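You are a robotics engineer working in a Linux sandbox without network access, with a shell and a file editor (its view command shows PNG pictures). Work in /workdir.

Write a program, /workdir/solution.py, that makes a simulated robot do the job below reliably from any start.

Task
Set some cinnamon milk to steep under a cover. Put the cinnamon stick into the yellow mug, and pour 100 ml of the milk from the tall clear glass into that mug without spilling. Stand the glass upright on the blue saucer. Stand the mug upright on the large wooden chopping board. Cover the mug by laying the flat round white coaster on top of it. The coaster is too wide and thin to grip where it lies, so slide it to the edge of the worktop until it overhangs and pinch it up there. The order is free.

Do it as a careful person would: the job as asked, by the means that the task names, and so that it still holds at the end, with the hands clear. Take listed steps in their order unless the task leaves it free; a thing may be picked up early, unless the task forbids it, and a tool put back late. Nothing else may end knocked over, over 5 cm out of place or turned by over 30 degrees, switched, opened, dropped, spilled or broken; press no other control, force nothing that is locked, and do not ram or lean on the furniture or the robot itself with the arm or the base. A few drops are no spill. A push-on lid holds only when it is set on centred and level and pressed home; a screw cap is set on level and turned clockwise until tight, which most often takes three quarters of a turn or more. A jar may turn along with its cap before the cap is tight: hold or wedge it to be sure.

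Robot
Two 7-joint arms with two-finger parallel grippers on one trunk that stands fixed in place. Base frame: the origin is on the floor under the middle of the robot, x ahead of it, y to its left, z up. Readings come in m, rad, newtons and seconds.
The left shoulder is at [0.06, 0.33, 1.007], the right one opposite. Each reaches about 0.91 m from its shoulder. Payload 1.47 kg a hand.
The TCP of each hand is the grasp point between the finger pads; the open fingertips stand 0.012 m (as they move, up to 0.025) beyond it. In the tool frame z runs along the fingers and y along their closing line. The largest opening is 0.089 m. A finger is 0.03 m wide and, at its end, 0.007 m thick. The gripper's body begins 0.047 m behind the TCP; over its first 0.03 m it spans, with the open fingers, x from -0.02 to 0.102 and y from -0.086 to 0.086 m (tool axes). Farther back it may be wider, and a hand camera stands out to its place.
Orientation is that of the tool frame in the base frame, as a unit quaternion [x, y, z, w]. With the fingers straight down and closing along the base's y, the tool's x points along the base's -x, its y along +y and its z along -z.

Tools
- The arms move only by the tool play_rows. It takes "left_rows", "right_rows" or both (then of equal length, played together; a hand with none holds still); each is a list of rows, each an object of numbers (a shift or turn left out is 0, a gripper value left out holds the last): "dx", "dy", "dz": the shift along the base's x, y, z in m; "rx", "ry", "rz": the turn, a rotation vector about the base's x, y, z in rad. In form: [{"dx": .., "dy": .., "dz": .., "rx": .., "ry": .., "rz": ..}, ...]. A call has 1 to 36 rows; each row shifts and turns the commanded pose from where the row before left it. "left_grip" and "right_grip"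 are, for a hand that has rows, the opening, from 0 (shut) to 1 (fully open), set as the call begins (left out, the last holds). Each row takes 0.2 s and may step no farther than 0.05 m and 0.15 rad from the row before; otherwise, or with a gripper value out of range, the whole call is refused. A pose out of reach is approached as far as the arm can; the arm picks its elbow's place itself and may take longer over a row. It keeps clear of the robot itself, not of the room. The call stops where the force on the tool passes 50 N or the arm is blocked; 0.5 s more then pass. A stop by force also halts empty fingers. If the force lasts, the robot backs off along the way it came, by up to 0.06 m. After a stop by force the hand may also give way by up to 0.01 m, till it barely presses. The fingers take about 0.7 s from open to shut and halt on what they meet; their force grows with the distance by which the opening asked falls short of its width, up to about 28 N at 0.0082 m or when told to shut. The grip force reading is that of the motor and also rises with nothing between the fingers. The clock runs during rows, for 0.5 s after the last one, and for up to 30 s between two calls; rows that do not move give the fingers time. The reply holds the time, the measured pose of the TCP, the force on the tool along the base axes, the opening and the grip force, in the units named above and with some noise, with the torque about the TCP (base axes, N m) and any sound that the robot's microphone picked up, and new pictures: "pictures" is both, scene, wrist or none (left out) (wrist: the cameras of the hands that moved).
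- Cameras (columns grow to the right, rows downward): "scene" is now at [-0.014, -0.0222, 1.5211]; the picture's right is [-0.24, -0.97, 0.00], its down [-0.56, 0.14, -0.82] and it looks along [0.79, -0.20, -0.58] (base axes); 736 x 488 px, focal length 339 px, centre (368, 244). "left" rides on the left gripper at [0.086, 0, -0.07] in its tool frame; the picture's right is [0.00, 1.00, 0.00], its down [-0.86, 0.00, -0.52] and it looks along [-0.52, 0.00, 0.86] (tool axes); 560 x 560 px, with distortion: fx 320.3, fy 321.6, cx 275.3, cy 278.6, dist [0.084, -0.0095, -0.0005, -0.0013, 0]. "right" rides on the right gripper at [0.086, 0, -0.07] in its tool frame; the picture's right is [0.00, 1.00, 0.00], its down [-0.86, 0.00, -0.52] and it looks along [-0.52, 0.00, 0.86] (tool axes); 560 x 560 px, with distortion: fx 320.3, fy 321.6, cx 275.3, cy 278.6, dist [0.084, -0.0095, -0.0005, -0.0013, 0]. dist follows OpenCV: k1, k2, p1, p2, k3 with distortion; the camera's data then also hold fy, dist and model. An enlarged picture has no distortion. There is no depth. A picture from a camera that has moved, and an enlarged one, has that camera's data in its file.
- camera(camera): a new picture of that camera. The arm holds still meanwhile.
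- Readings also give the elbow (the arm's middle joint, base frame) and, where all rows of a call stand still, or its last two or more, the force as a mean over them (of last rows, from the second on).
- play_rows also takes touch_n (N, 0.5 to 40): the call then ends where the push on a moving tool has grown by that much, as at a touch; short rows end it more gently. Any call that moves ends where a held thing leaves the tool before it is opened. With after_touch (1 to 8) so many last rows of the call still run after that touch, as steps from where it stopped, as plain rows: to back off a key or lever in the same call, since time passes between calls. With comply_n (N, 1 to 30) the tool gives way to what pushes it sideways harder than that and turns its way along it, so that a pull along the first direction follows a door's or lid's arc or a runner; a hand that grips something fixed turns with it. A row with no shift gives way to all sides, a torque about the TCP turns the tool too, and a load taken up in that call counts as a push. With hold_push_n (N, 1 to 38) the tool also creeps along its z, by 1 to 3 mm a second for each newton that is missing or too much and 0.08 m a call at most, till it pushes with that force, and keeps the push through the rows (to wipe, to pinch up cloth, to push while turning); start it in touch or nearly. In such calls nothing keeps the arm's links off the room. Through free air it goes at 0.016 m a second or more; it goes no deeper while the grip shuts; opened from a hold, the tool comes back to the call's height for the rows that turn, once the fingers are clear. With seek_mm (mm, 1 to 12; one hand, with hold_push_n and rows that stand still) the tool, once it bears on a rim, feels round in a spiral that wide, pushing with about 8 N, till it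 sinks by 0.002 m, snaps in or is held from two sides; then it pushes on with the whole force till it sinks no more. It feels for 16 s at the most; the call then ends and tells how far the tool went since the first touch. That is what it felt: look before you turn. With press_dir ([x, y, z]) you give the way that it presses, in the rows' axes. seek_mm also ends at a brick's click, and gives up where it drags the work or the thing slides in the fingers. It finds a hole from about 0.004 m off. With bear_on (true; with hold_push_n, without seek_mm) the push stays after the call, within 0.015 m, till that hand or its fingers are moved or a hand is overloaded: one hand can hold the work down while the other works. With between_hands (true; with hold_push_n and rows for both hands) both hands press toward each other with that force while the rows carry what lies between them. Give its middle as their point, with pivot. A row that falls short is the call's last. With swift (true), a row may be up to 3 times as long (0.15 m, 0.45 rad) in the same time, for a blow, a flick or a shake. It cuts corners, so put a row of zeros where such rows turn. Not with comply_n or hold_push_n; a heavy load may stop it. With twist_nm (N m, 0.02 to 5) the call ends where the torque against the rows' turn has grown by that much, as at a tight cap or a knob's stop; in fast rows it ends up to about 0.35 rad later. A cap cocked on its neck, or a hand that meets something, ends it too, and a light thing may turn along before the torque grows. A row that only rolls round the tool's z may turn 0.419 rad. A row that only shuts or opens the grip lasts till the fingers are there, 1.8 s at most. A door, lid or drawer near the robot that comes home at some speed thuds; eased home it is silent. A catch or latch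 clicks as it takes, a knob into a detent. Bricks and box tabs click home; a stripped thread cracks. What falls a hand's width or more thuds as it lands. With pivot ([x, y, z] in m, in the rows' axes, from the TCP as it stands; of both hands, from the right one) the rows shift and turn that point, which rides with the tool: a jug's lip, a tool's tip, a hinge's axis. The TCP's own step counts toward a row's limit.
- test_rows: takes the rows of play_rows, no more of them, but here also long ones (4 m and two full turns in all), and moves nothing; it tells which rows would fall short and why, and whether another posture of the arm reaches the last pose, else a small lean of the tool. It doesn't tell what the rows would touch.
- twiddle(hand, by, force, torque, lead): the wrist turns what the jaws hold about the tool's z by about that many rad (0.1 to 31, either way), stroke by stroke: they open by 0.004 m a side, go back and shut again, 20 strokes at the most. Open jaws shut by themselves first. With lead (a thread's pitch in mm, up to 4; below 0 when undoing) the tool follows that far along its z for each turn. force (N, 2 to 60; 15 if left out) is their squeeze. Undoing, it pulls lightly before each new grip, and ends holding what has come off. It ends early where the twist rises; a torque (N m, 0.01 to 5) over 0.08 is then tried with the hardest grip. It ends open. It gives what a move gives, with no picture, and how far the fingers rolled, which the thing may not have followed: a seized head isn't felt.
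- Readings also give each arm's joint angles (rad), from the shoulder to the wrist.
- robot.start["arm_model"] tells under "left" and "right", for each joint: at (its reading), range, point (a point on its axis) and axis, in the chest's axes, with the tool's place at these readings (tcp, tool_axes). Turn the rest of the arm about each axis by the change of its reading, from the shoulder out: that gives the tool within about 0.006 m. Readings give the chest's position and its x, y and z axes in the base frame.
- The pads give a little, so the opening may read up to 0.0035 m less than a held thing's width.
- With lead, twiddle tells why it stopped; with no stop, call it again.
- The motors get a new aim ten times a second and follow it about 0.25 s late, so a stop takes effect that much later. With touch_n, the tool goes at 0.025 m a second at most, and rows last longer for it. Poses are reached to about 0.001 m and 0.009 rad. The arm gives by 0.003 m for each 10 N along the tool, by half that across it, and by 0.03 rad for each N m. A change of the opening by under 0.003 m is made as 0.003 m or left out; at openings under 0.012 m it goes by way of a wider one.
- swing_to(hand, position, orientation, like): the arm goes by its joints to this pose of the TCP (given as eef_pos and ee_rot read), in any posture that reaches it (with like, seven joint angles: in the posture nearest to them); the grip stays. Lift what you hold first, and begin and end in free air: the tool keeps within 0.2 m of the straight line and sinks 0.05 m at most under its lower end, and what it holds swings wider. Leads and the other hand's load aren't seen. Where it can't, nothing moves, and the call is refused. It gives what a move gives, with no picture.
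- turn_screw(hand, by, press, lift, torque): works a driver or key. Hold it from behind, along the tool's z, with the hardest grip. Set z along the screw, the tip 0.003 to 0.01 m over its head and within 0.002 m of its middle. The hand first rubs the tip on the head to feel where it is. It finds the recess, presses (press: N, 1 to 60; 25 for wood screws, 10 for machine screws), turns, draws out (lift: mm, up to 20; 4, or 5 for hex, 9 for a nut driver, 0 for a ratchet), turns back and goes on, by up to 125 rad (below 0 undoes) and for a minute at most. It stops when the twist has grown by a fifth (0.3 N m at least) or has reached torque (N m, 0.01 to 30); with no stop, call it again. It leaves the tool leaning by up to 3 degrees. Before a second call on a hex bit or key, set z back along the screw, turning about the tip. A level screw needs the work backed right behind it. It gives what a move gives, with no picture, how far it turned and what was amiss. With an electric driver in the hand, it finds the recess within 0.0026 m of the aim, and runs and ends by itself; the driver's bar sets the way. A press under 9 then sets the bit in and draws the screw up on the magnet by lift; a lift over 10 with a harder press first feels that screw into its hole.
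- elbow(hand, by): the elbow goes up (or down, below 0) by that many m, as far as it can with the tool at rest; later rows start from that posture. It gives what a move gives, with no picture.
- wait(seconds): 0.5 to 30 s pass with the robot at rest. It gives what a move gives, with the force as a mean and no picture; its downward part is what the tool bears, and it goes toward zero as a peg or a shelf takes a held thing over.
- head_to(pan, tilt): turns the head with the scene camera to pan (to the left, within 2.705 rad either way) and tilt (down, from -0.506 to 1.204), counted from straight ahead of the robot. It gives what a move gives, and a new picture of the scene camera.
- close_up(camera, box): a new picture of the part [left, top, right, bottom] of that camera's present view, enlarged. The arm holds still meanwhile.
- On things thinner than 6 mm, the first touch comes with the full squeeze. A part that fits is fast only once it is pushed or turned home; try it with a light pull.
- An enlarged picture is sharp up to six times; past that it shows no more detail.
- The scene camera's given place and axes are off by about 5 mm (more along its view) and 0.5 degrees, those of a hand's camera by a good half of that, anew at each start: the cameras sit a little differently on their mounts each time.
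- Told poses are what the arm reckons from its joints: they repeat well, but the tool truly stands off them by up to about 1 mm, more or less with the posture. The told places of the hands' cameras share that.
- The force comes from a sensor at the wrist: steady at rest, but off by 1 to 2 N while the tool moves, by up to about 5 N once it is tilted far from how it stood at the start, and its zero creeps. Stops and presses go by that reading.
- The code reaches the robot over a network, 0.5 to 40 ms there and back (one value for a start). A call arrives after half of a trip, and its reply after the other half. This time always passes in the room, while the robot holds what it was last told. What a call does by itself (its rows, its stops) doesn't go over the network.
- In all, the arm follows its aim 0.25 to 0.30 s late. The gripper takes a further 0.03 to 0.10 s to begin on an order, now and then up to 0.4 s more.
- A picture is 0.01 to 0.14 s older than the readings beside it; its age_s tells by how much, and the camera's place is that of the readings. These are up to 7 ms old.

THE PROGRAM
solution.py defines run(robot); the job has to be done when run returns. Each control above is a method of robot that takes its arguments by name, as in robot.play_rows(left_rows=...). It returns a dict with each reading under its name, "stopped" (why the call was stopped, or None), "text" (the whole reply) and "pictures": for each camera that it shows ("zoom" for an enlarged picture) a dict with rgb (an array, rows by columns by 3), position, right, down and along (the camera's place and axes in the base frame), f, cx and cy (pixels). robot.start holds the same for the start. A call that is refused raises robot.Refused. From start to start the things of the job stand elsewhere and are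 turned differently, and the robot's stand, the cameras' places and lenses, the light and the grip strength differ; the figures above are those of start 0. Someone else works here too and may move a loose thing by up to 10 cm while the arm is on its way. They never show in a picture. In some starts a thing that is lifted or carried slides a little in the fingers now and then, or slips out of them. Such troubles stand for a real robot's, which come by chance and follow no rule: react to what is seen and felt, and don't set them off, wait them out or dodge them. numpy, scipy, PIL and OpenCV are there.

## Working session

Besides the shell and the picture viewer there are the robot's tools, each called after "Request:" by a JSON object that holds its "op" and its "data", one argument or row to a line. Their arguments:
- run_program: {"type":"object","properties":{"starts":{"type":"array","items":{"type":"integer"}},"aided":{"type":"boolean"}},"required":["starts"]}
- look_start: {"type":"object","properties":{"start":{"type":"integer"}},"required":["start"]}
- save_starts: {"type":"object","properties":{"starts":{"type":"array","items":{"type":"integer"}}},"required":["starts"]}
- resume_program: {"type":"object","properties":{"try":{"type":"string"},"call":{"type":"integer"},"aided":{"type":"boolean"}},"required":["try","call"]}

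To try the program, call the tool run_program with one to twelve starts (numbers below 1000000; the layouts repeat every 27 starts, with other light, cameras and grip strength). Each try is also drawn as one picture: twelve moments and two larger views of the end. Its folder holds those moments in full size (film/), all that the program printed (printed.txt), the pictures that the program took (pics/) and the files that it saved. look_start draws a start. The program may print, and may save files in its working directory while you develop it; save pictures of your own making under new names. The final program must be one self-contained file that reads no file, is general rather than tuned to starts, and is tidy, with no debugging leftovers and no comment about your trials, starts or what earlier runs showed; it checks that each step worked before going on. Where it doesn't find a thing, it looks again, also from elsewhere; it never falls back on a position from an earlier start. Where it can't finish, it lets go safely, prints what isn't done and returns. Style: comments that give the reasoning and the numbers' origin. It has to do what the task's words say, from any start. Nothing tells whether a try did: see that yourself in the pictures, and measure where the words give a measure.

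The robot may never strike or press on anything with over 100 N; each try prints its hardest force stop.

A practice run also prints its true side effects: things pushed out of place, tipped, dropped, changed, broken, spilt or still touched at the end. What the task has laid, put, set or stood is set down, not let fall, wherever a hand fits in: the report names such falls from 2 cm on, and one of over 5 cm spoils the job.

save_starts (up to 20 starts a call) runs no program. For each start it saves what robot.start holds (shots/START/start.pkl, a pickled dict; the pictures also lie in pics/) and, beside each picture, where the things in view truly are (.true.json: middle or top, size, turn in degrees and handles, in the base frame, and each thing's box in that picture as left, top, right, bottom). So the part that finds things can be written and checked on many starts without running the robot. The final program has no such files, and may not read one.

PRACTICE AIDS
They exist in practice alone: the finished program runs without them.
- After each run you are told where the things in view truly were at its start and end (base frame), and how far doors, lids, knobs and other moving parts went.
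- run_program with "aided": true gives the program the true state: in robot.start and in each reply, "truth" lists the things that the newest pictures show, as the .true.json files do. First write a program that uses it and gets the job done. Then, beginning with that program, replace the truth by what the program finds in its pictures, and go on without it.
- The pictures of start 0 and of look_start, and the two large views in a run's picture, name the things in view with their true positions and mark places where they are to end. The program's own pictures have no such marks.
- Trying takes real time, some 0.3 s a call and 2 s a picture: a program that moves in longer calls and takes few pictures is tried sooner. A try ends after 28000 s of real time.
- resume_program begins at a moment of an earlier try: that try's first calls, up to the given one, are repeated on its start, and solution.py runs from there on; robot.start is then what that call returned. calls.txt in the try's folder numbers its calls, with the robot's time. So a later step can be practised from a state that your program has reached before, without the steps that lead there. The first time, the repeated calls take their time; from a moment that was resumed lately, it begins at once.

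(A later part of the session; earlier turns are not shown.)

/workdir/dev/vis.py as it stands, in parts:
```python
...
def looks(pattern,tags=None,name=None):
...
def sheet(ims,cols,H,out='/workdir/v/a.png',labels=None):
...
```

```bash
cd /workdir && cat src/f_body.py src/g_job.py
```

```text
# ---------------------------------------------------------------------------------------------
# Driving the robot
# ---------------------------------------------------------------------------------------------

# The most that a row of 0.2 s shifts and turns; the robot allows 0.05 m and 0.15 rad.
BRISK, CAREFUL = (0.04, 0.14), (0.022, 0.08)


class Body:
    """The robot's controls, with its newest readings kept."""

    def __init__(self, robot):
        self.robot, self.readings = robot, robot.start
        self.arms = {hand: Arm(robot.start, hand) for hand in HANDS}

    def call(self, control, **arguments):
        try:
            reply = getattr(self.robot, control)(**arguments)
        except self.robot.Refused as refusal:
            raise Trouble(f"{control} was refused: {refusal}") from refusal
        if "left_eef_pos" in reply:
            self.readings = reply
        return reply

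    def pose(self, hand):
        return (np.array(self.readings[hand + "_eef_pos"]),
                Rotation.from_quat(self.readings[hand + "_ee_rot"]).as_matrix())

    def joints(self, hand):
        return np.array(self.readings[hand + "_joint angles"])

    def width(self, hand):
        return self.readings[hand + "_gripper_width"]

    def play(self, hand, steps, **extras):
        """Play rows of (shift, turn), 36 to a call. Returns why they stopped, or None."""
        rows = [dict(zip(("dx", "dy", "dz", "rx", "ry", "rz"), map(float, step))) for step in steps]
        for first in range(0, len(rows), 36):
            reply = self.call("play_rows", **{hand + "_rows": rows[first:first + 36]}, **extras)
            if reply["stopped"]:
                return reply["stopped"]
        return None

    def steps_through(self, hand, legs, pace, eased):
        place, frame = self.pose(hand)
        steps = []
        for leg in legs:
            whole = np.r_[leg.place - place, turn_between(frame, leg.frame)]
            size = max(np.linalg.norm(whole[:3]) / pace[0], np.linalg.norm(whole[3:]) / pace[1])
            # An eased leg follows half a cosine, whose top speed is pi / 2 times its mean.
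            marks = np.linspace(0, 1, int(size * (np.pi / 2 if eased else 1)) + 2)
            steps += list(np.outer(np.diff((1 - np.cos(np.pi * marks)) / 2 if eased else marks), whole))
            place, frame = leg.place, leg.frame
        return steps

    def move(self, hand, legs, pace=BRISK, eased=True):
        """Go through the legs and make sure of having arrived."""
        # The arm trails its aim by 0.3 s, so a still row lets the last reading catch up.
        stopped = self.play(hand, self.steps_through(hand, legs, pace, eased) + [np.zeros(6)])
        place, frame = self.pose(hand)
        if stopped:
            raise Trouble(f"the {hand} arm was stopped: {stopped}")
        if (np.linalg.norm(place - legs[-1].place) > 0.006
                or np.linalg.norm(turn_between(frame, legs[-1].frame)) > 3 * DEG):
            raise Trouble(f"the {hand} arm fell short")

    def feel(self, hand, legs, force, step=0.005):
        """Creep through the legs until the force on the tool changes. Returns whether it did."""
        stopped = self.play(hand, self.steps_through(hand, legs, (step, 0.04), False), touch_n=force)
        if stopped and "as much as was asked" not in stopped:
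            raise Trouble(f"the {hand} arm was stopped: {stopped}")
        return bool(stopped)

    def shifted(self, hand, shift):
        place, frame = self.pose(hand)
        return Leg(place + shift, frame, self.width(hand))

    def grip(self, hand, opening):
        """Set the jaws and return their width once they have come to rest."""
        self.play(hand, np.zeros((5, 6)), **{hand + "_grip": float(np.clip(opening / OPEN, 0, 1))})
        return self.width(hand)

    def swing(self, hand, joints):
        """Go to a posture, in pieces short enough that the robot keeps to the line that was checked."""
        start = self.joints(hand)
        pieces = int(np.abs(joints - start).max() / 1.4) + 1
        for posture in np.linspace(start, joints, pieces + 1)[1:]:
            place, frame, _, _ = self.arms[hand].forward(posture[None])
            reply = self.call("swing_to", hand=hand, position=place[0].tolist(), like=posture.tolist(),
                              orientation=Rotation.from_matrix(frame[0]).as_quat().tolist())
            if reply["stopped"]:
                raise Trouble(f"the {hand} arm was stopped: {reply['stopped']}")

    def picture(self, camera):
        return self.call("camera", camera=camera)["pictures"][camera]


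# ---------------------------------------------------------------------------------------------
# The job
# ---------------------------------------------------------------------------------------------

class Job:
    def __init__(self, robot):
        self.body = Body(robot)
        self.eyes = Eyes(self.body)
        self.scene = self.eyes.find_worktop()
        self.moves = Moves(self.scene, self.body.arms)
        self.busy = set(HANDS)      # the arms that are not parked
        self.held = None            # the name of what is held, the hand, and the choices made for it
        self.poured = False

    # ----- getting about -----

    def planner(self, hand):
        arms, other = self.body.arms, HANDS[1 - HANDS.index(hand)]
        resting = robot_obstacles(arms, hand, parked(arms[other], other, self.scene))
        return Planner(hand, arms[hand], {**self.scene.obstacles(), **resting})

    def plans(self, stages, breadth=30):
        """Plans for a whole step, by either arm from any posture, best first."""
        return sorted((plan for hand in HANDS for plan in
                       self.planner(hand).search(stages, self.body.joints(hand), {}, True, breadth)),
                      key=lambda plan: plan.cost)

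    def onward(self, hand, stages, choice):
        """The legs and choices of the next stage, such that the later ones can follow from it."""
        for breadth in (20, 120):
            plans = self.planner(hand).search(stages, self.body.joints(hand), choice, False, breadth)
            if plans:
                return plans[0].stages[0]
        raise Trouble(f"the {hand} arm has no clear way on from where it is")

    def way_to(self, hand, joints):
        """Postures through which an arm can swing clear to the given one, or None."""
        planner, start = self.planner(hand), self.body.joints(hand)
        rest = parked(self.body.arms[hand], hand, self.scene)
        # Besides the straight way: with the shoulder raised halfway, and by the parked posture.
        raised = (start + joints) / 2 - (0, 0.5, 0, 0, 0, 0, 0)
        folded = np.r_[(start[0] + joints[0]) / 2, rest[1:]]
        for way in ([joints], [raised, joints], [folded, joints], [rest, joints]):
            if all(planner.swing_clearance(a, b[None], OPEN)[0] > 0.015 for a, b in zip([start] + way, way)):
                return way
        return None

    def park(self, hands=HANDS):
        for hand in hands:
            if hand in self.busy:
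                rest = parked(self.body.arms[hand], hand, self.scene)
                for posture in self.way_to(hand, rest) or [rest]:
                    self.body.swing(hand, posture)
                self.busy.discard(hand)

    def begin(self, stages):
        """Swing the best-placed arm to where a step begins, with the other one parked."""
        for breadth in (30, 150):
            for plan in self.plans(stages, breadth):
                way = self.way_to(plan.hand, plan.first)
                if way:
                    self.park([hand for hand in HANDS if hand != plan.hand])
                    self.busy.add(plan.hand)
                    self.body.grip(plan.hand, plan.stages[0][0][0].width)
                    for posture in way:
                        self.body.swing(plan.hand, posture)
                    trace("begin", plan.hand, plan.cost, plan.first, self.body.joints(plan.hand), len(way))
                    return plan.hand
        raise NoWay("neither arm has a clear way")

    def reach(self, name, stages):
        """Do a step's first stage, which ends just before a thing, and see that it is still there."""
        hand = self.begin(stages)
        self.eyes.look_over(hand, self.scene, name)
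        for _ in range(3):
            legs, choice = self.onward(hand, stages, {})
            self.body.move(hand, legs)
            if self.eyes.look_at(hand, self.scene, name) < 0.02:
                return hand, choice
        raise Trouble(f"the {name} does not stay where it is seen")

    def close_on(self, hand, name):
        # The full squeeze comes 0.0082 under a thing's width. Asking for no less than that keeps
        # the jaws from shoving the thing about, should it slip from between them.
        found = self.body.grip(hand, WIDTHS[name] - 0.011)
        trace("grip", name, found, self.body.readings[hand + "_finger_force"])
        if abs(found - WIDTHS[name] + 0.001) > 0.0045:
            raise Trouble(f"the jaws shut to {found:.3f} m, which is not the {name}")

    def regard(self, hand, name, choice):
        """See how the held vessel sits in the fingers now."""
        if abs(self.body.width(hand) - WIDTHS[name]) > 0.006:
            self.held = None
            raise Trouble(f"the {name} has slipped out of the fingers")
        grip = self.eyes.held(hand, name, choice["grip"])
        place, frame = self.body.pose(hand)
        choice = {**choice, "grip": grip, "foot": place + frame @ grip.foot,
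                  "azimuth": bearing(frame @ grip.frame[:, 0])}
        self.held = name, hand, choice
        return choice

    def secure(self, hand, name, choice):
        """As regard, but a vessel that has slid far is not taken any further."""
        choice = self.regard(hand, name, choice)
        grip, first = choice["grip"], choice["first grip"]
        if (np.linalg.norm(grip.foot - first.foot) > 0.016
                or np.linalg.norm(turn_between(grip.frame, first.frame)) > 6 * DEG):
            raise Trouble(f"the {name} has slid in the fingers")
        return choice

    # ----- the mug and the glass -----

    def pick_vessel(self, name, later):
        take = partial(self.moves.take_vessel, name)
        hand, choice = self.reach(name, [partial(self.moves.reach_vessel, name), take] + later)
        (before, around), choice = self.onward(hand, [take] + later, choice)
        self.body.move(hand, [before])
        if self.body.feel(hand, [around], 6.0):
            raise Trouble(f"the fingers met something on their way round the {name}")
        self.body.move(hand, [around])
        self.close_on(hand, name)
        choice = self.regard(hand, name, choice)
        choice["first grip"] = choice["grip"]
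        self.body.move(hand, [self.body.shifted(hand, UP * 0.02)], CAREFUL)
        return hand, self.secure(hand, name, choice)

    def convey(self, hand, name, stages, choice, check):
        """Carry a vessel through a stage, all but its last leg, and stop to look at any jolt.

        A vessel that slips lands and drags, which changes the force by about its weight, 3 N.
        """
        for _ in range(6):
            legs, planned = self.onward(hand, stages, choice)
            jolted = self.body.feel(hand, legs[:-1], 2.8)
            trace("convey", name, jolted, self.body.readings["time_s"], self.body.readings[hand + "_force"], self.body.readings[hand + "_finger_force"])
            if not jolted:
                return check(hand, name, planned), planned["foot"]
            self.body.call("wait", seconds=1.0)
            choice = check(hand, name, choice)
        raise Trouble(f"the {name} keeps meeting something")

    def stand(self, hand, name, spot, choice):
        """Lower the held vessel onto a spot, let go and withdraw."""
        axes = turn(UP * choice["azimuth"])
        over, under = (carrying(choice["grip"], spot + UP * rise, axes, 0) for rise in (0.012, -0.012))
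        self.body.feel(hand, [over], 2.8)
        if not self.body.feel(hand, [under], 2.5, 0.0015):
            raise Trouble(f"the {name} met nothing to stand on")
        trace("stood", name, self.body.pose(hand)[0] - under.place - UP * 0.012, self.body.readings[hand + "_force"])
        self.scene.things[name] = Thing(spot, choice["azimuth"] + choice["handle"])
        self.body.grip(hand, OPEN)
        self.held = None
        legs, _ = self.onward(hand, [partial(self.moves.leave_vessel, name)],
                              {**choice, "leg": self.body.shifted(hand, 0)})
        self.body.move(hand, legs[:1], CAREFUL)
        self.body.move(hand, [self.body.shifted(hand, UP * 0.04)])
        self.eyes.look_at(hand, self.scene, name)
        self.body.move(hand, legs[1:])

    def deliver(self, hand, name, spots, base, choice):
        """Take the held vessel to the best of the spots on a base, which may have been moved meanwhile."""
        for _ in range(3):
            stages = [partial(self.moves.put_vessel, name, spots()), partial(self.moves.leave_vessel, name)]
            choice, aim = self.convey(hand, name, stages, choice, self.secure)
            self.eyes.look_below(hand, self.scene, base)
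            spot = min((spot for spot, _ in spots()), key=lambda spot: flat(spot - aim))
            if flat(spot - aim) < 0.02:
                return self.stand(hand, name, spot, choice)
        raise Trouble(f"the {base} does not stay where it is seen")

    def mug_to_board(self):
        later = [partial(self.moves.put_vessel, "mug", self.moves.board_spots()),
                 partial(self.moves.leave_vessel, "mug")]
        hand, choice = self.pick_vessel("mug", later)
        self.deliver(hand, "mug", self.moves.board_spots, "board", choice)

    def saucer_spots(self):
        return [(self.scene.things["saucer"].foot + UP * SAUCER_WELL, 0.0)]

    def glass_stages(self):
        return [partial(self.moves.put_vessel, "glass", self.saucer_spots()), partial(self.moves.leave_vessel, "glass")]

    def glass_to_saucer(self):
        hand, choice = self.pick_vessel("glass", self.glass_stages())
        self.deliver(hand, "glass", self.saucer_spots, "saucer", choice)

    def pour_milk(self):
        later = [self.moves.bring_glass, self.moves.tip_glass] + self.glass_stages()
        hand, choice = self.pick_vessel("glass", later)
        choice, _ = self.convey(hand, "glass", later, choice, self.secure)
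        self.eyes.look_below(hand, self.scene, "mug")
        self.body.move(hand, [self.moves.tipped(choice, 0.0)], CAREFUL)
        last = 0.0
        for tilt in (30, 45, 55, 60, 74, 55, 0):
            step = 3.0 if tilt <= 45 else 1.5 if tilt <= 60 else 0.7
            self.body.move(hand, [self.moves.tipped(choice, angle * DEG) for angle in
                                  np.linspace(last, tilt, int(abs(tilt - last) / step) + 2)[1:]], CAREFUL, eased=False)
            self.body.call("wait", seconds=4 if tilt == 74 else 1)
            self.eyes.held(hand, "glass", choice["grip"])
            last = tilt
        self.poured = True
        self.deliver(hand, "glass", self.saucer_spots, "saucer", self.secure(hand, "glass", choice))

    # ----- the stick -----

    def stick_stages(self):
        return [self.moves.reach_stick, self.moves.take_stick, self.moves.bring_stick, self.moves.put_stick]

    def stick_to_mug(self):
        stages = self.stick_stages()
        hand, choice = self.reach("stick", stages)
        (over, down, lifted, raised), choice = self.onward(hand, stages[1:], choice)
        self.body.move(hand, [over, down._replace(place=down.place + UP * 0.008)])
        if not self.body.feel(hand, [down._replace(place=down.place - UP * 0.006)], 3.0, 0.0012):
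            raise Trouble("the fingertips did not meet the worktop beside the stick")
        trace("stick touch", self.body.pose(hand)[0] - down.place, self.body.readings[hand + "_force"])
        self.body.move(hand, [self.body.shifted(hand, UP * 0.0015)])
        self.close_on(hand, "stick")
        self.body.move(hand, [lifted, raised])
        legs, choice = self.onward(hand, stages[2:], choice)
        self.body.move(hand, legs)
        self.eyes.look_below(hand, self.scene, "mug")
        trace("stick width", self.body.width(hand))
        (over, inside, out, high), choice = self.onward(hand, stages[3:], choice)
        self.body.move(hand, [over, inside._replace(place=inside.place + UP * 0.07)])
        touched = self.body.feel(hand, [inside], 2.5)
        trace("stick in", touched, self.body.pose(hand)[0] - inside.place, self.body.readings[hand + "_force"])
        self.body.grip(hand, STICK_WIDTH + 0.007)
        self.body.move(hand, [out], CAREFUL)
        self.eyes.look_at(hand, self.scene, "mug")
        self.body.move(hand, [high])
        del self.scene.things["stick"]

    # ----- the coaster -----

    def cover_stages(self):
        return [self.moves.reach_overhang, self.moves.pinch_coaster, self.moves.bring_coaster,
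                self.moves.lay_coaster]

    def overhang_places(self):
        """Places at the edge from which the coaster can be pinched and laid on, with their costs."""
        scene, coaster = self.scene, self.scene.things["coaster"]
        straight = coaster.foot - scene.inward * (scene.depth(coaster.foot) - OVERHANG_DEPTH)
        places = []
        for aside in (0.0, 0.04, -0.04, 0.09, -0.09, 0.15, -0.15):
            scene.things["coaster"] = Thing(straight + scene.leftward * aside, 0.0)
            places += [(scene.things["coaster"].foot, plan.cost + 4 * abs(aside))
                       for plan in self.plans(self.cover_stages(), 12)[:1]]
        scene.things["coaster"] = coaster
        return places

    def slide_coaster(self):
        stages = [self.moves.reach_coaster, partial(self.moves.slide_coaster, self.overhang_places())]
        hand, choice = self.reach("coaster", stages)
        (over, down, drawn, off, high), choice = self.onward(hand, stages[1:], choice)
        self.body.move(hand, [over])
        if not self.body.feel(hand, [down._replace(place=down.place - UP * 0.004)], 3.0, 0.0012):
            raise Trouble("the fingertips did not meet the coaster")
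        trace("press", self.body.pose(hand)[0] - down.place, self.body.readings[hand + "_force"])
        steps = self.body.steps_through(hand, [self.body.shifted(hand, drawn.place - down.place)], (0.01, 0.1), True)
        stopped = self.body.play(hand, steps, hold_push_n=6.0, press_dir=[0, 0, -1])
        trace("drawn", stopped, self.body.pose(hand)[0] - drawn.place, self.body.readings[hand + "_force"])
        self.scene.things["coaster"] = Thing(choice["foot"], 0.0)
        self.body.move(hand, [off, high])
        self.eyes.look_at(hand, self.scene, "coaster")

    def cover_mug(self):
        stages = self.cover_stages()
        hand, choice = self.reach("coaster", stages)
        (before, around, lifted), choice = self.onward(hand, stages[1:], choice)
        self.body.move(hand, [before])
        if self.body.feel(hand, [around], 3.0, 0.004):
            raise Trouble("the fingers met something on their way round the coaster")
        self.body.move(hand, [around])
        self.close_on(hand, "coaster")
        self.body.move(hand, [lifted], CAREFUL)
        self.eyes.held(hand, "coaster", choice["grip"])
        legs, choice = self.onward(hand, stages[2:], choice)
        self.body.move(hand, legs, CAREFUL)
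        self.eyes.held(hand, "coaster", choice["grip"])
        self.eyes.look_below(hand, self.scene, "mug")
        (over, laid, back, high), choice = self.onward(hand, stages[3:], choice)
        self.body.move(hand, [over], CAREFUL)
        touched = self.body.feel(hand, [laid._replace(place=laid.place - UP * 0.003)], 2.0, 0.0012)
        trace("laid", touched, self.body.pose(hand)[0] - laid.place, self.body.readings[hand + "_force"])
        self.body.grip(hand, 0.025)
        self.scene.things["coaster"] = Thing(self.scene.things["mug"].foot + UP * MUG_HEIGHT, 0.0)
        self.body.move(hand, [back], CAREFUL)
        self.body.move(hand, [high])
        self.eyes.look_at(hand, self.scene, "coaster")

    # ----- the whole -----

    def withdraw(self, hand):
        """Take an empty hand up and away, backing out first if it may be round something."""
        place, frame = self.body.pose(hand)
        if place[2] < HIGH - 0.02:
            back = place - at_height(frame[:, 2], 0) * STAND_OFF
            self.body.move(hand, [Leg(back, frame, OPEN), self.moves.overhead(hand, back, frame, OPEN)], CAREFUL)

    def recover(self):
        """Put down whatever is held, park, and look at everything afresh."""
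        if self.held:
            name, hand, choice = self.held
            choice = self.regard(hand, name, choice)
            stages = [partial(self.moves.put_vessel, name, self.scene.free_spots(name, choice["foot"])),
                      partial(self.moves.leave_vessel, name)]
            choice, spot = self.convey(hand, name, stages, choice, self.regard)
            self.stand(hand, name, spot, choice)
        for hand in self.busy:
            self.body.grip(hand, OPEN)
            self.withdraw(hand)
        self.park()
        self.eyes.survey(self.scene)

    def steps_left(self):
        """The steps that are still to do and may come next, in the order in which they are best done."""
        things, steps = self.scene.things, []
        if not self.scene.on_board(things["mug"].foot, MUG_RADIUS + 0.01):
            steps.append(self.mug_to_board)
        if not self.poured:
            steps.append(self.pour_milk)
        elif flat(things["glass"].foot - things["saucer"].foot) > 0.014:
            steps.append(self.glass_to_saucer)
        if "stick" in things:
            steps.append(self.stick_to_mug)
        if not steps and flat(things["coaster"].foot - things["mug"].foot) > 0.012:
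            overhangs = self.scene.depth(things["coaster"].foot) < OVERHANG_DEPTH + 0.01
            steps.append(self.cover_mug if overhangs or things["coaster"].foot[2] > TOP + 0.05 else self.slide_coaster)
        return steps

    def do(self):
        self.park()
        self.eyes.survey(self.scene)
        for _ in range(14):
            steps = self.steps_left()
            if not steps:
                break
            for step in steps:
                try:
                    trace("STEP", step.__name__, self.body.readings["time_s"])
                    step()
                except NoWay as trouble:
                    print(trouble)
                    continue
                except Trouble as trouble:
                    print(trouble)
                    self.recover()
                break
            else:
                break
        self.park()
        self.eyes.survey(self.scene)


def run(robot):
    Job(robot).do()
```

```bash
cd /workdir && cat src/e1_view.py src/e2_find.py dev/aided_eyes.py dev/vis.py dev/t1.py dev/mont.py
```

```text
# ---------------------------------------------------------------------------------------------
# Pictures
# ---------------------------------------------------------------------------------------------

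class View:
    """A picture with its camera's place and lens."""

    def __init__(self, picture, shift=0.0):
        self.rgb = picture["rgb"].astype(np.float32)
        self.axes = np.array([picture["right"], picture["down"], picture["along"]], float)
        self.position = np.array(picture["position"], float) + shift
        self.focal = np.array([picture["f"], picture.get("fy", picture["f"])], float)
        self.centre = np.array([picture["cx"], picture["cy"]], float)
        self.distortion = picture.get("dist", (0.0,) * 5)
        self.size = np.array(self.rgb.shape[1::-1])

    def project(self, points):
        """Pixel places of points; those beside or behind the camera land far outside the picture."""
        local = (points - self.position) @ self.axes.T
        depth = np.maximum(local[..., 2], 1e-6)
        x, y = np.clip(local[..., 0] / depth, -1.7, 1.7), np.clip(local[..., 1] / depth, -1.7, 1.7)
        k1, k2, p1, p2, k3 = self.distortion
        r = x * x + y * y
        gain = 1 + r * (k1 + r * (k2 + r * k3))
        return self.centre + self.focal * np.stack([x * gain + 2 * p1 * x * y + p2 * (r + 2 * x * x),
                                                    y * gain + 2 * p2 * x * y + p1 * (r + 2 * y * y)], -1)

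    def shows(self, pixels, margin=3):
        return np.all((pixels > margin) & (pixels < self.size - margin), axis=-1)

    def sample(self, image, pixels):
        """Values of an image at a two-dimensional array of pixel places."""
        # The camera's data count from the picture's corner, OpenCV from the first pixel's middle.
        return cv2.remap(image, (pixels - 0.5).astype(np.float32), None, cv2.INTER_LINEAR,
                         borderMode=cv2.BORDER_REPLICATE)


class Patch:
    """A level grid of points, onto which pictures are laid as if seen from straight above."""

    def __init__(self, middle, yaw, half_sizes, cell):
        self.cell, self.yaw = cell, yaw
        along, across = (np.arange(-int(half / cell), int(half / cell) + 1) * cell for half in half_sizes)
        self.points = (at_height(middle, 0) + along[:, None, None] * heading(yaw)
                       + across[None, :, None] * heading(yaw + np.pi / 2))

    def seen_in(self, view, z):
        """The picture on this grid at a height, and which cells the picture covers."""
        pixels = view.project(self.points + UP * z)
        # Where a cell spans several pixels, they are averaged first.
        span = self.cell * view.focal[0] / np.linalg.norm(self.points.mean((0, 1)) + UP * z - view.position)
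        return view.sample(cv2.GaussianBlur(view.rgb, (0, 0), max(0.5, 0.4 * span)), pixels), view.shows(pixels)


# Colours are compared as logarithms of ratios, which the light's strength does not change.
# The 12 added to each keeps the grain of dark parts from counting as colour.

def lightness(rgb):
    return np.log(rgb.mean(-1) + 12)


def yellowness(rgb):
    """About 0.05 for the worktop, 0.3 for the board, and 0.5 to 1.5 for the mug."""
    return np.log((np.minimum(rgb[..., 0], rgb[..., 1]) + 12) / (rgb[..., 2] + 12))


def warmth(rgb):
    """About 0.4 for the board, 1 for the stick, and -1 for the saucer."""
    return np.log((rgb[..., 0] + 12) / (rgb[..., 2] + 12))


def edges(channel, covered, faintest):
    """Slopes along both axes, scaled so that any edge well above the grain has length one."""
    smooth = cv2.GaussianBlur(channel, (0, 0), 0.8)
    slopes = np.stack(np.gradient(smooth), -1) * covered[..., None]
    squares = (slopes ** 2).sum(-1)
    grain = max(faintest, 2 * np.sqrt(np.median(squares[covered]))) if covered.any() else faintest
    return (slopes / np.sqrt(squares + grain ** 2)[..., None]).astype(np.float32)


def correlate(image, kernel):
    return cv2.filter2D(image.astype(np.float32), -1, kernel.astype(np.float32), borderType=cv2.BORDER_CONSTANT)


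def polar_grid(radius, cell):
    steps = np.arange(-int(radius / cell) - 4, int(radius / cell) + 5) * cell
    return np.hypot(steps[:, None], steps), np.arctan2(steps, steps[:, None])


def ring_match(slopes, covered, radius, cell, rising=None, arc=None):
    """For each cell, how well edges run round it at a radius: 1 is perfect, 0 is chance.

    "rising" tells whether the channel grows outward there; without it any step or line counts.
    "arc" limits the match to the half that faces that direction.
    """
    distance, angle = polar_grid(radius, cell)
    weight = np.exp(-0.5 * ((distance - radius) / max(cell, 0.001)) ** 2)
    if arc is not None:
        weight *= np.cos(angle - arc) > 0
    weight /= weight.sum()
    a, b = slopes[..., 0], slopes[..., 1]
    if rising is None:
        match = correlate(a * a - b * b, weight * np.cos(2 * angle)) + correlate(2 * a * b, weight * np.sin(2 * angle))
    else:
        match = (correlate(a, weight * np.cos(angle)) + correlate(b, weight * np.sin(angle))) * (1 if rising else -1)
    # A ring cut by the picture's border is judged by the part in view, if that is over a half.
    return match / np.maximum(correlate(covered, weight), 0.6)


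def band_mean(image, covered, inner, outer, cell):
    """For each cell, the image's mean between two radii round it."""
    distance, _ = polar_grid(outer, cell)
    band = (distance >= inner) & (distance <= outer)
    return correlate(image * covered, band / band.sum()) / np.maximum(correlate(covered, band / band.sum()), 0.4)


def ramp(values, low, high):
    return np.clip((values - low) / (high - low), 0, 1)


def saucer_match(view, patch, z):
    rgb, covered = patch.seen_in(view, z + SAUCER_HEIGHT - 0.001)
    blue = -warmth(rgb)
    rim = ring_match(edges(blue, covered, 0.06), covered, SAUCER_RADIUS, patch.cell, rising=False)
    return rim * ramp(band_mean(blue > 0.35, covered, 0.04, 0.06, patch.cell), 0.15, 0.4)


def mug_match(view, patch, z):
    """The mug is white inside, so its rim is a yellow ring whichever way one looks at it."""
    rgb, covered = patch.seen_in(view, z + MUG_HEIGHT)
    yellow = yellowness(rgb)
    inner = ring_match(edges(yellow, covered, 0.04), covered, MUG_INNER, patch.cell, rising=True)
    excess = (band_mean(yellow, covered, MUG_INNER, MUG_RADIUS, patch.cell)
              - band_mean(yellow, covered, 0, MUG_INNER - 0.006, patch.cell))
    return inner * ramp(excess, 0.08, 0.25)


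def coaster_match(view, patch, z):
    """White on white, the coaster shows only by the thin line of its edge."""
    rgb, covered = patch.seen_in(view, z + COASTER_HEIGHT - 0.002)
    light = lightness(rgb)
    edge = ring_match(edges(light, covered, 0.003), covered, COASTER_RADIUS, patch.cell)
    pale = (np.abs(warmth(rgb)) < 0.45) & (light > np.percentile(light, 90) - 0.6)
    return edge * ramp(band_mean(pale, covered, 0, 0.06, patch.cell), 0.45, 0.7)


def glass_match(view, patch, z):
    """The clear glass shows by the ring of its rim and the near half of its foot."""
    rgb, covered = patch.seen_in(view, z + GLASS_HEIGHT)
    rim = ring_match(edges(lightness(rgb), covered, 0.004), covered, GLASS_RADIUS - 0.001, patch.cell)
    rgb, covered = patch.seen_in(view, z + 0.001)
    near = bearing(view.position - patch.points.mean((0, 1))) - patch.yaw
    foot = ring_match(edges(lightness(rgb), covered, 0.004), covered, GLASS_FOOT_RADIUS, 1.0 * patch.cell, arc=near)
    return 0.7 * rim + 0.3 * foot


ROUND_THINGS = {"saucer": saucer_match, "mug": mug_match, "coaster": coaster_match, "glass": glass_match}


def peak(match, patch):
    """The place and value of a map's highest point, between the cells."""
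    row, column = np.unravel_index(np.argmax(match), match.shape)
    around = np.s_[max(row - 2, 0):row + 3, max(column - 2, 0):column + 3]
    weight = np.maximum(match[around] - 0.8 * match[row, column], 0) + 1e-9
    return np.average(patch.points[around], axis=(0, 1), weights=weight), float(match[row, column])


def front_edge(view, z, patch, facings):
    """The longest straight line with light behind it and dark before it: (facing, distance, length)."""
    rgb, covered = patch.seen_in(view, z)
    slopes = edges(lightness(rgb), covered, 0.15)
    strong = (slopes ** 2).sum(-1) > 0.1
    slopes, points = slopes[strong] @ turn(UP * patch.yaw)[:2, :2].T, patch.points[strong]
    best = (0.0, 0.0, 0.0)
    for facing in facings:
        votes = np.maximum(slopes @ heading(facing)[:2], 0) ** 6
        distances = points @ heading(facing)
        sums, bins = np.histogram(distances, np.arange(0.2, 0.9, patch.cell), weights=votes)
        sums = np.convolve(sums, (0.25, 0.5, 0.25), "same")
        near = np.abs(distances - bins[np.argmax(sums)] - patch.cell / 2) < 2.5 * patch.cell
        if sums.max() * patch.cell > best[2]:
            best = facing, float(np.average(distances[near], weights=votes[near])), sums.max() * patch.cell
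    return best


# development only: takes the same pictures as the real eyes, answers from the truth, and logs both
import pickle
np.set_printoptions(precision=4,suppress=True,linewidth=170)
NAMES={'board':'large chopping board','mug':'yellow mug','glass':'tall glass','saucer':'saucer','coaster':'coaster','stick':'cinnamon stick'}
def true_things(truth):
    out={}
    for t in truth or []:
        for n,k in NAMES.items():
            if t['name']==k:
                y=np.radians(t['yaw'])
                if n=='board': c=at_height(t.get('top',t.get('centre')),TOP)
                else:
                    c=np.array(t['centre'],float); c[2]-=t['size'][2]/2
                    if n=='mug': c-=0.0175*heading(y)
                out[n]=Thing(c,y)
    return out
class Eyes:
    def __init__(s,body): s.body=body; s.log=[]; s.last={}
    def note(s,tag,reply,cam,**kw):
        pic=dict(reply['pictures'][cam]); pic['rgb']=cv2.imencode('.png',pic['rgb'])[1]
        T=true_things(reply.get('truth'))
        rec=dict(tag=tag,cam=cam,pic=pic,truth=reply.get('truth'),time=s.body.readings['time_s'],
                 poses={h:s.body.pose(h) for h in HANDS},widths={h:s.body.width(h) for h in HANDS},joints={h:s.body.joints(h) for h in HANDS},**kw)
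        with open('looks.pkl','ab') as f: pickle.dump(rec,f)
        for n,t in T.items():
            if n in s.last and n!=kw.get('name') and t.foot[2]<TOP+0.002 and s.last[n].foot[2]<TOP+0.002 and flat(t.foot-s.last[n].foot)>0.004: trace('  MOVED',n,t.foot-s.last[n].foot,'seen at',tag,kw.get('name'))
        s.last.update(T); return T
    def snap(s,tag,hand,scene=None,**kw):
        return s.note(tag,s.body.call('camera',camera=hand),hand,prior={n:tuple(t) for n,t in scene.things.items()} if scene else None,**kw)
    def find_worktop(s):
        T=s.note('start',s.body.readings,'scene')
        if 'board' not in T: T=s.note('start2',s.body.call('head_to',pan=-0.5,tilt=0.72),'scene')
        b=T['board']; return Scene(b.yaw,b.foot@heading(b.yaw)-0.25)
    def survey(s,scene):
        b=s.last['board']
        for k in (0.15,0.6):
            X=b.foot+k*scene.leftward
            T=s.note('head',s.body.call('head_to',pan=bearing(X),tilt=0.72),'scene')
            if 'stick' in T and T['stick'].foot[2]>TOP+0.025: del T['stick']; scene.things.pop('stick',0)
            scene.things.update(T)
    def look_over(s,hand,scene,name):
        was=scene.things[name]; T=s.snap('over',hand,scene,name=name)
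        if name in T and flat(T[name].foot-was.foot)>0.004: trace('  MOVED target (over)',name,T[name].foot-was.foot)
        scene.things.update({n:t for n,t in T.items() if n in scene.things})
    def look_at(s,hand,scene,name,tag='at'):
        was=scene.things[name]; T=s.snap(tag,hand,scene,name=name)
        if name not in T: trace('  not in view',tag,name); return 0
        d=flat(T[name].foot-was.foot)
        if d>0.002: trace('  off',tag,name,T[name].foot-was.foot)
        scene.things[name]=T[name]; return d
    def look_below(s,hand,scene,name): return s.look_at(hand,scene,name,'below')
    def held(s,hand,name,grip):
        p,R=s.body.pose(hand)
        r=s.body.call('camera',camera=hand); s.note('held',r,hand,name=name,grip=tuple(grip))
        t=[t for t in r['truth'] if t['name']==NAMES[name]]
        if not t: trace('  held not in view',name); return grip
        t=t[0]; A=R@grip.frame; h={'mug':MUG_HEIGHT,'glass':GLASS_HEIGHT,'coaster':COASTER_HEIGHT}[name]
        c=np.array(t['centre'])-(0.0175*heading(np.radians(t['yaw'])) if name=='mug' else 0)
        model=np.degrees(np.arccos(min(1,A[2,2])))
        if model<15 and abs(t['tilt']-model)>2.5 and name!='coaster':
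            ax=c-p; sg=np.sign(ax@A[:,0])*np.sign(ax@A[:,2]); A=turn(R[:,1]*-sg*np.radians(t['tilt']))@turn(UP*bearing(A[:,0])); trace('  TILTED',t['tilt'],sg)
        foot=(c-A[:,2]*h/2-p)@R; d=(foot-grip.foot)@grip.frame
        if np.abs(d).max()>0.002 or abs(t['tilt']-model)>1.5: trace('  held',name,'slide',d,'tilt',t['tilt'],'model %.1f'%model,'w',s.body.width(hand),'t',s.body.readings['time_s'])
        return grip._replace(foot=foot,frame=R.T@A)
import sys,pickle,glob,time,numpy as np
import os
files=['a_head.py','b_geometry.py','c_plan.py','d_moves.py']+sorted(f for f in os.listdir('/workdir/src') if f.startswith('e') and f.endswith('.py'))
for f in files: exec(compile(open('/workdir/src/'+f).read(),'/workdir/src/'+f,'exec'))
np.set_printoptions(precision=4,suppress=True,linewidth=170)
def trace(*a): pass
NAMES={'board':'large chopping board','mug':'yellow mug','glass':'tall glass','saucer':'saucer','coaster':'coaster','stick':'cinnamon stick'}
def true_things(truth):
    out={}
    for t in truth or []:
        for n,k in NAMES.items():
            if t['name']==k:
                y=np.radians(t['yaw'])
                if n=='board': c=at_height(t.get('top',t.get('centre')),TOP)
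                else:
                    c=np.array(t['centre'],float); c[2]-=t['size'][2]/2
                    if n=='mug': c-=0.0175*heading(y)
                out[n]=Thing(c,y)
    return out
def looks(pattern,tags=None,name=None):
    for f in sorted(glob.glob('/workdir/runs/'+pattern+'/looks.pkl')):
        with open(f,'rb') as h:
            i=0
            while True:
                try: r=pickle.load(h)
                except EOFError: break
                i+=1
                if (tags and r['tag'] not in tags) or (name and r.get('name')!=name): continue
                r['pic']['rgb']=cv2.imdecode(r['pic']['rgb'],1); r['run']=f.split('/')[-2]; r['id']=r['run'].replace('_start','_')+':%d'%i; r['T']=true_things(r['truth'])
                yield r
def sheet(ims,cols,H,out='/workdir/v/a.png',labels=None):
    o=[]
    for i,im in enumerate(ims):
        im=np.clip(im,0,255).astype(np.uint8)
        if im.ndim==2: im=np.dstack([im]*3)
        s=H/im.shape[0]; im=np.ascontiguousarray(cv2.resize(im,(int(im.shape[1]*s),H),interpolation=cv2.INTER_AREA if s<1 else cv2.INTER_CUBIC)[...,::-1])
        if labels: cv2.putText(im,str(labels[i]),(3,12),0,0.4,(0,0,0),3);cv2.putText(im,str(labels[i]),(3,12),0,0.4,(0,255,255),1)
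        o.append(im)
    rows=[np.hstack(o[i:i+cols]) for i in range(0,len(o),cols)]; W=max(r.shape[1] for r in rows)
    cv2.imwrite(out,np.vstack([np.pad(r,((0,0),(0,W-r.shape[1]),(0,0))) for r in rows]))
L=pickle.load(open('/workdir/dev/layouts.pkl','rb'))
def true_scene(s):
    T=true_things(L[s%27].values()); b=T['board']; sc=Scene(b.yaw,b.foot@heading(b.yaw)-0.25); return sc,T
from vis import *
for s in range(30):
    st=pickle.load(open(f'/workdir/shots/{s}/start.pkl','rb')); sc,T=true_scene(s)
    f,d,l=front_edge(View(st['pictures']['scene']),TOP-0.04,Patch((0.5,0,0),0,(0.5,0.9),0.005),np.arange(-70,70,0.5)*DEG)
    print('%d: %.1f %.0f %.2f'%(s,(f-sc.facing)/DEG,(d-sc.edge)*1000,l),end=' | ')
print()
for f in sorted(glob.glob('../runs/01[23]_start*/survey.pkl')):
    s=int(f.split('start')[1].split('/')[0]); pics,_=pickle.load(open(f,'rb')); sc,T=true_scene(s); o='%2d '%s; t0=time.time()
    for n,fn in ROUND_THINGS.items():
        best=(0,0);false=0
        for k,p in((0.28,pics[2]),(0.66,pics[4])):
            pa=Patch(T['board'].foot+k*sc.leftward-0.02*sc.inward,sc.facing,(0.27,0.3),0.0012); m=fn(View(p),pa,TOP)
            d=np.linalg.norm((pa.points-T[n].foot)[...,:2],axis=-1); dep=pa.points@sc.inward-sc.edge
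            if d.min()<0.02:
                q,v=peak(m*(d<0.04),pa)
                if v>best[0]: best=(v,flat(q-T[n].foot))
            false=max(false,(m*(d>0.04)*(dep>0)*(dep<0.43)).max())
        o+='%s %.2f/%.2f %2.0f | '%(n[:3],best[0],false,best[1]*1000)
    print(o,'%.1fs'%(time.time()-t0))
import sys,cv2,numpy as np
# mont.py out cols height files...
out,cols,H=sys.argv[1],int(sys.argv[2]),int(sys.argv[3])
ims=[]
for f in sys.argv[4:]:
    im=cv2.imread(f); s=H/im.shape[0]; im=cv2.resize(im,(int(im.shape[1]*s),H),interpolation=cv2.INTER_AREA if s<1 else cv2.INTER_CUBIC)
    t=f.split('/'); lab=(t[-3][-8:]+' ' if len(t)>2 else '')+t[-1][:-4]
    cv2.putText(im,lab,(4,14),0,0.45,(0,0,0),3);cv2.putText(im,lab,(4,14),0,0.45,(0,255,255),1); ims.append(im)
rows=[np.hstack(ims[i:i+cols]) for i in range(0,len(ims),cols)]
W=max(r.shape[1] for r in rows)
cv2.imwrite(out,np.vstack([np.pad(r,((0,0),(0,W-r.shape[1]),(0,0))) for r in rows]))
```

View /workdir/start0/pics/000_scene.png

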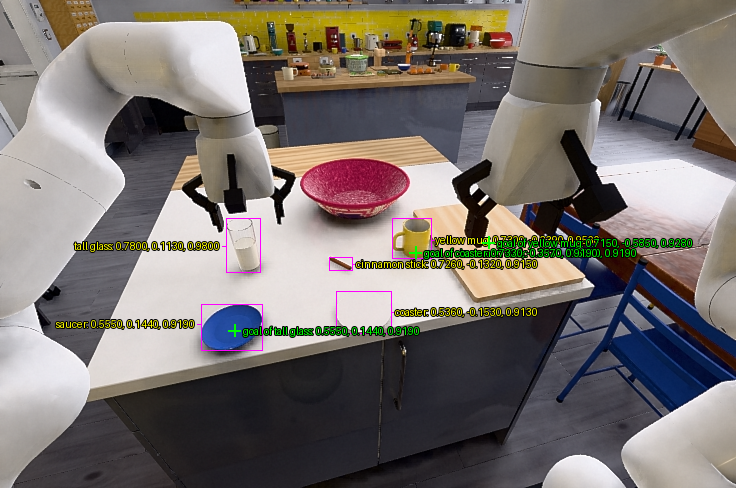

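```bash
cd /workdir/dev && export OMP_NUM_THREADS=1 && cat > t3.py <<'E'
from vis import *
R=[r for r in looks(sys.argv[1]) if r['cam']!='scene']
print(len(R))
sheet([r['pic']['rgb'] for r in R],8,250,labels=['%s %s %s'%(r['id'].split(':')[1],r['tag'],r.get('name')) for r in R])
E
python t3.py 017_start1; ls ../runs | tail -30
```

```text
37
012_start4
012_start5
012_start6
012_start7
012_start8
012_start9
013_start14
013_start15
013_start16
013_start17
013_start18
013_start19
013_start20
013_start21
013_start22
013_start23
013_start26
013_start9
014_start1
015_start1
016_start3
016_start7
017_start0
017_start1
017_start18
017_start23
017_start3
017_start5
017_start6
017_start9
```

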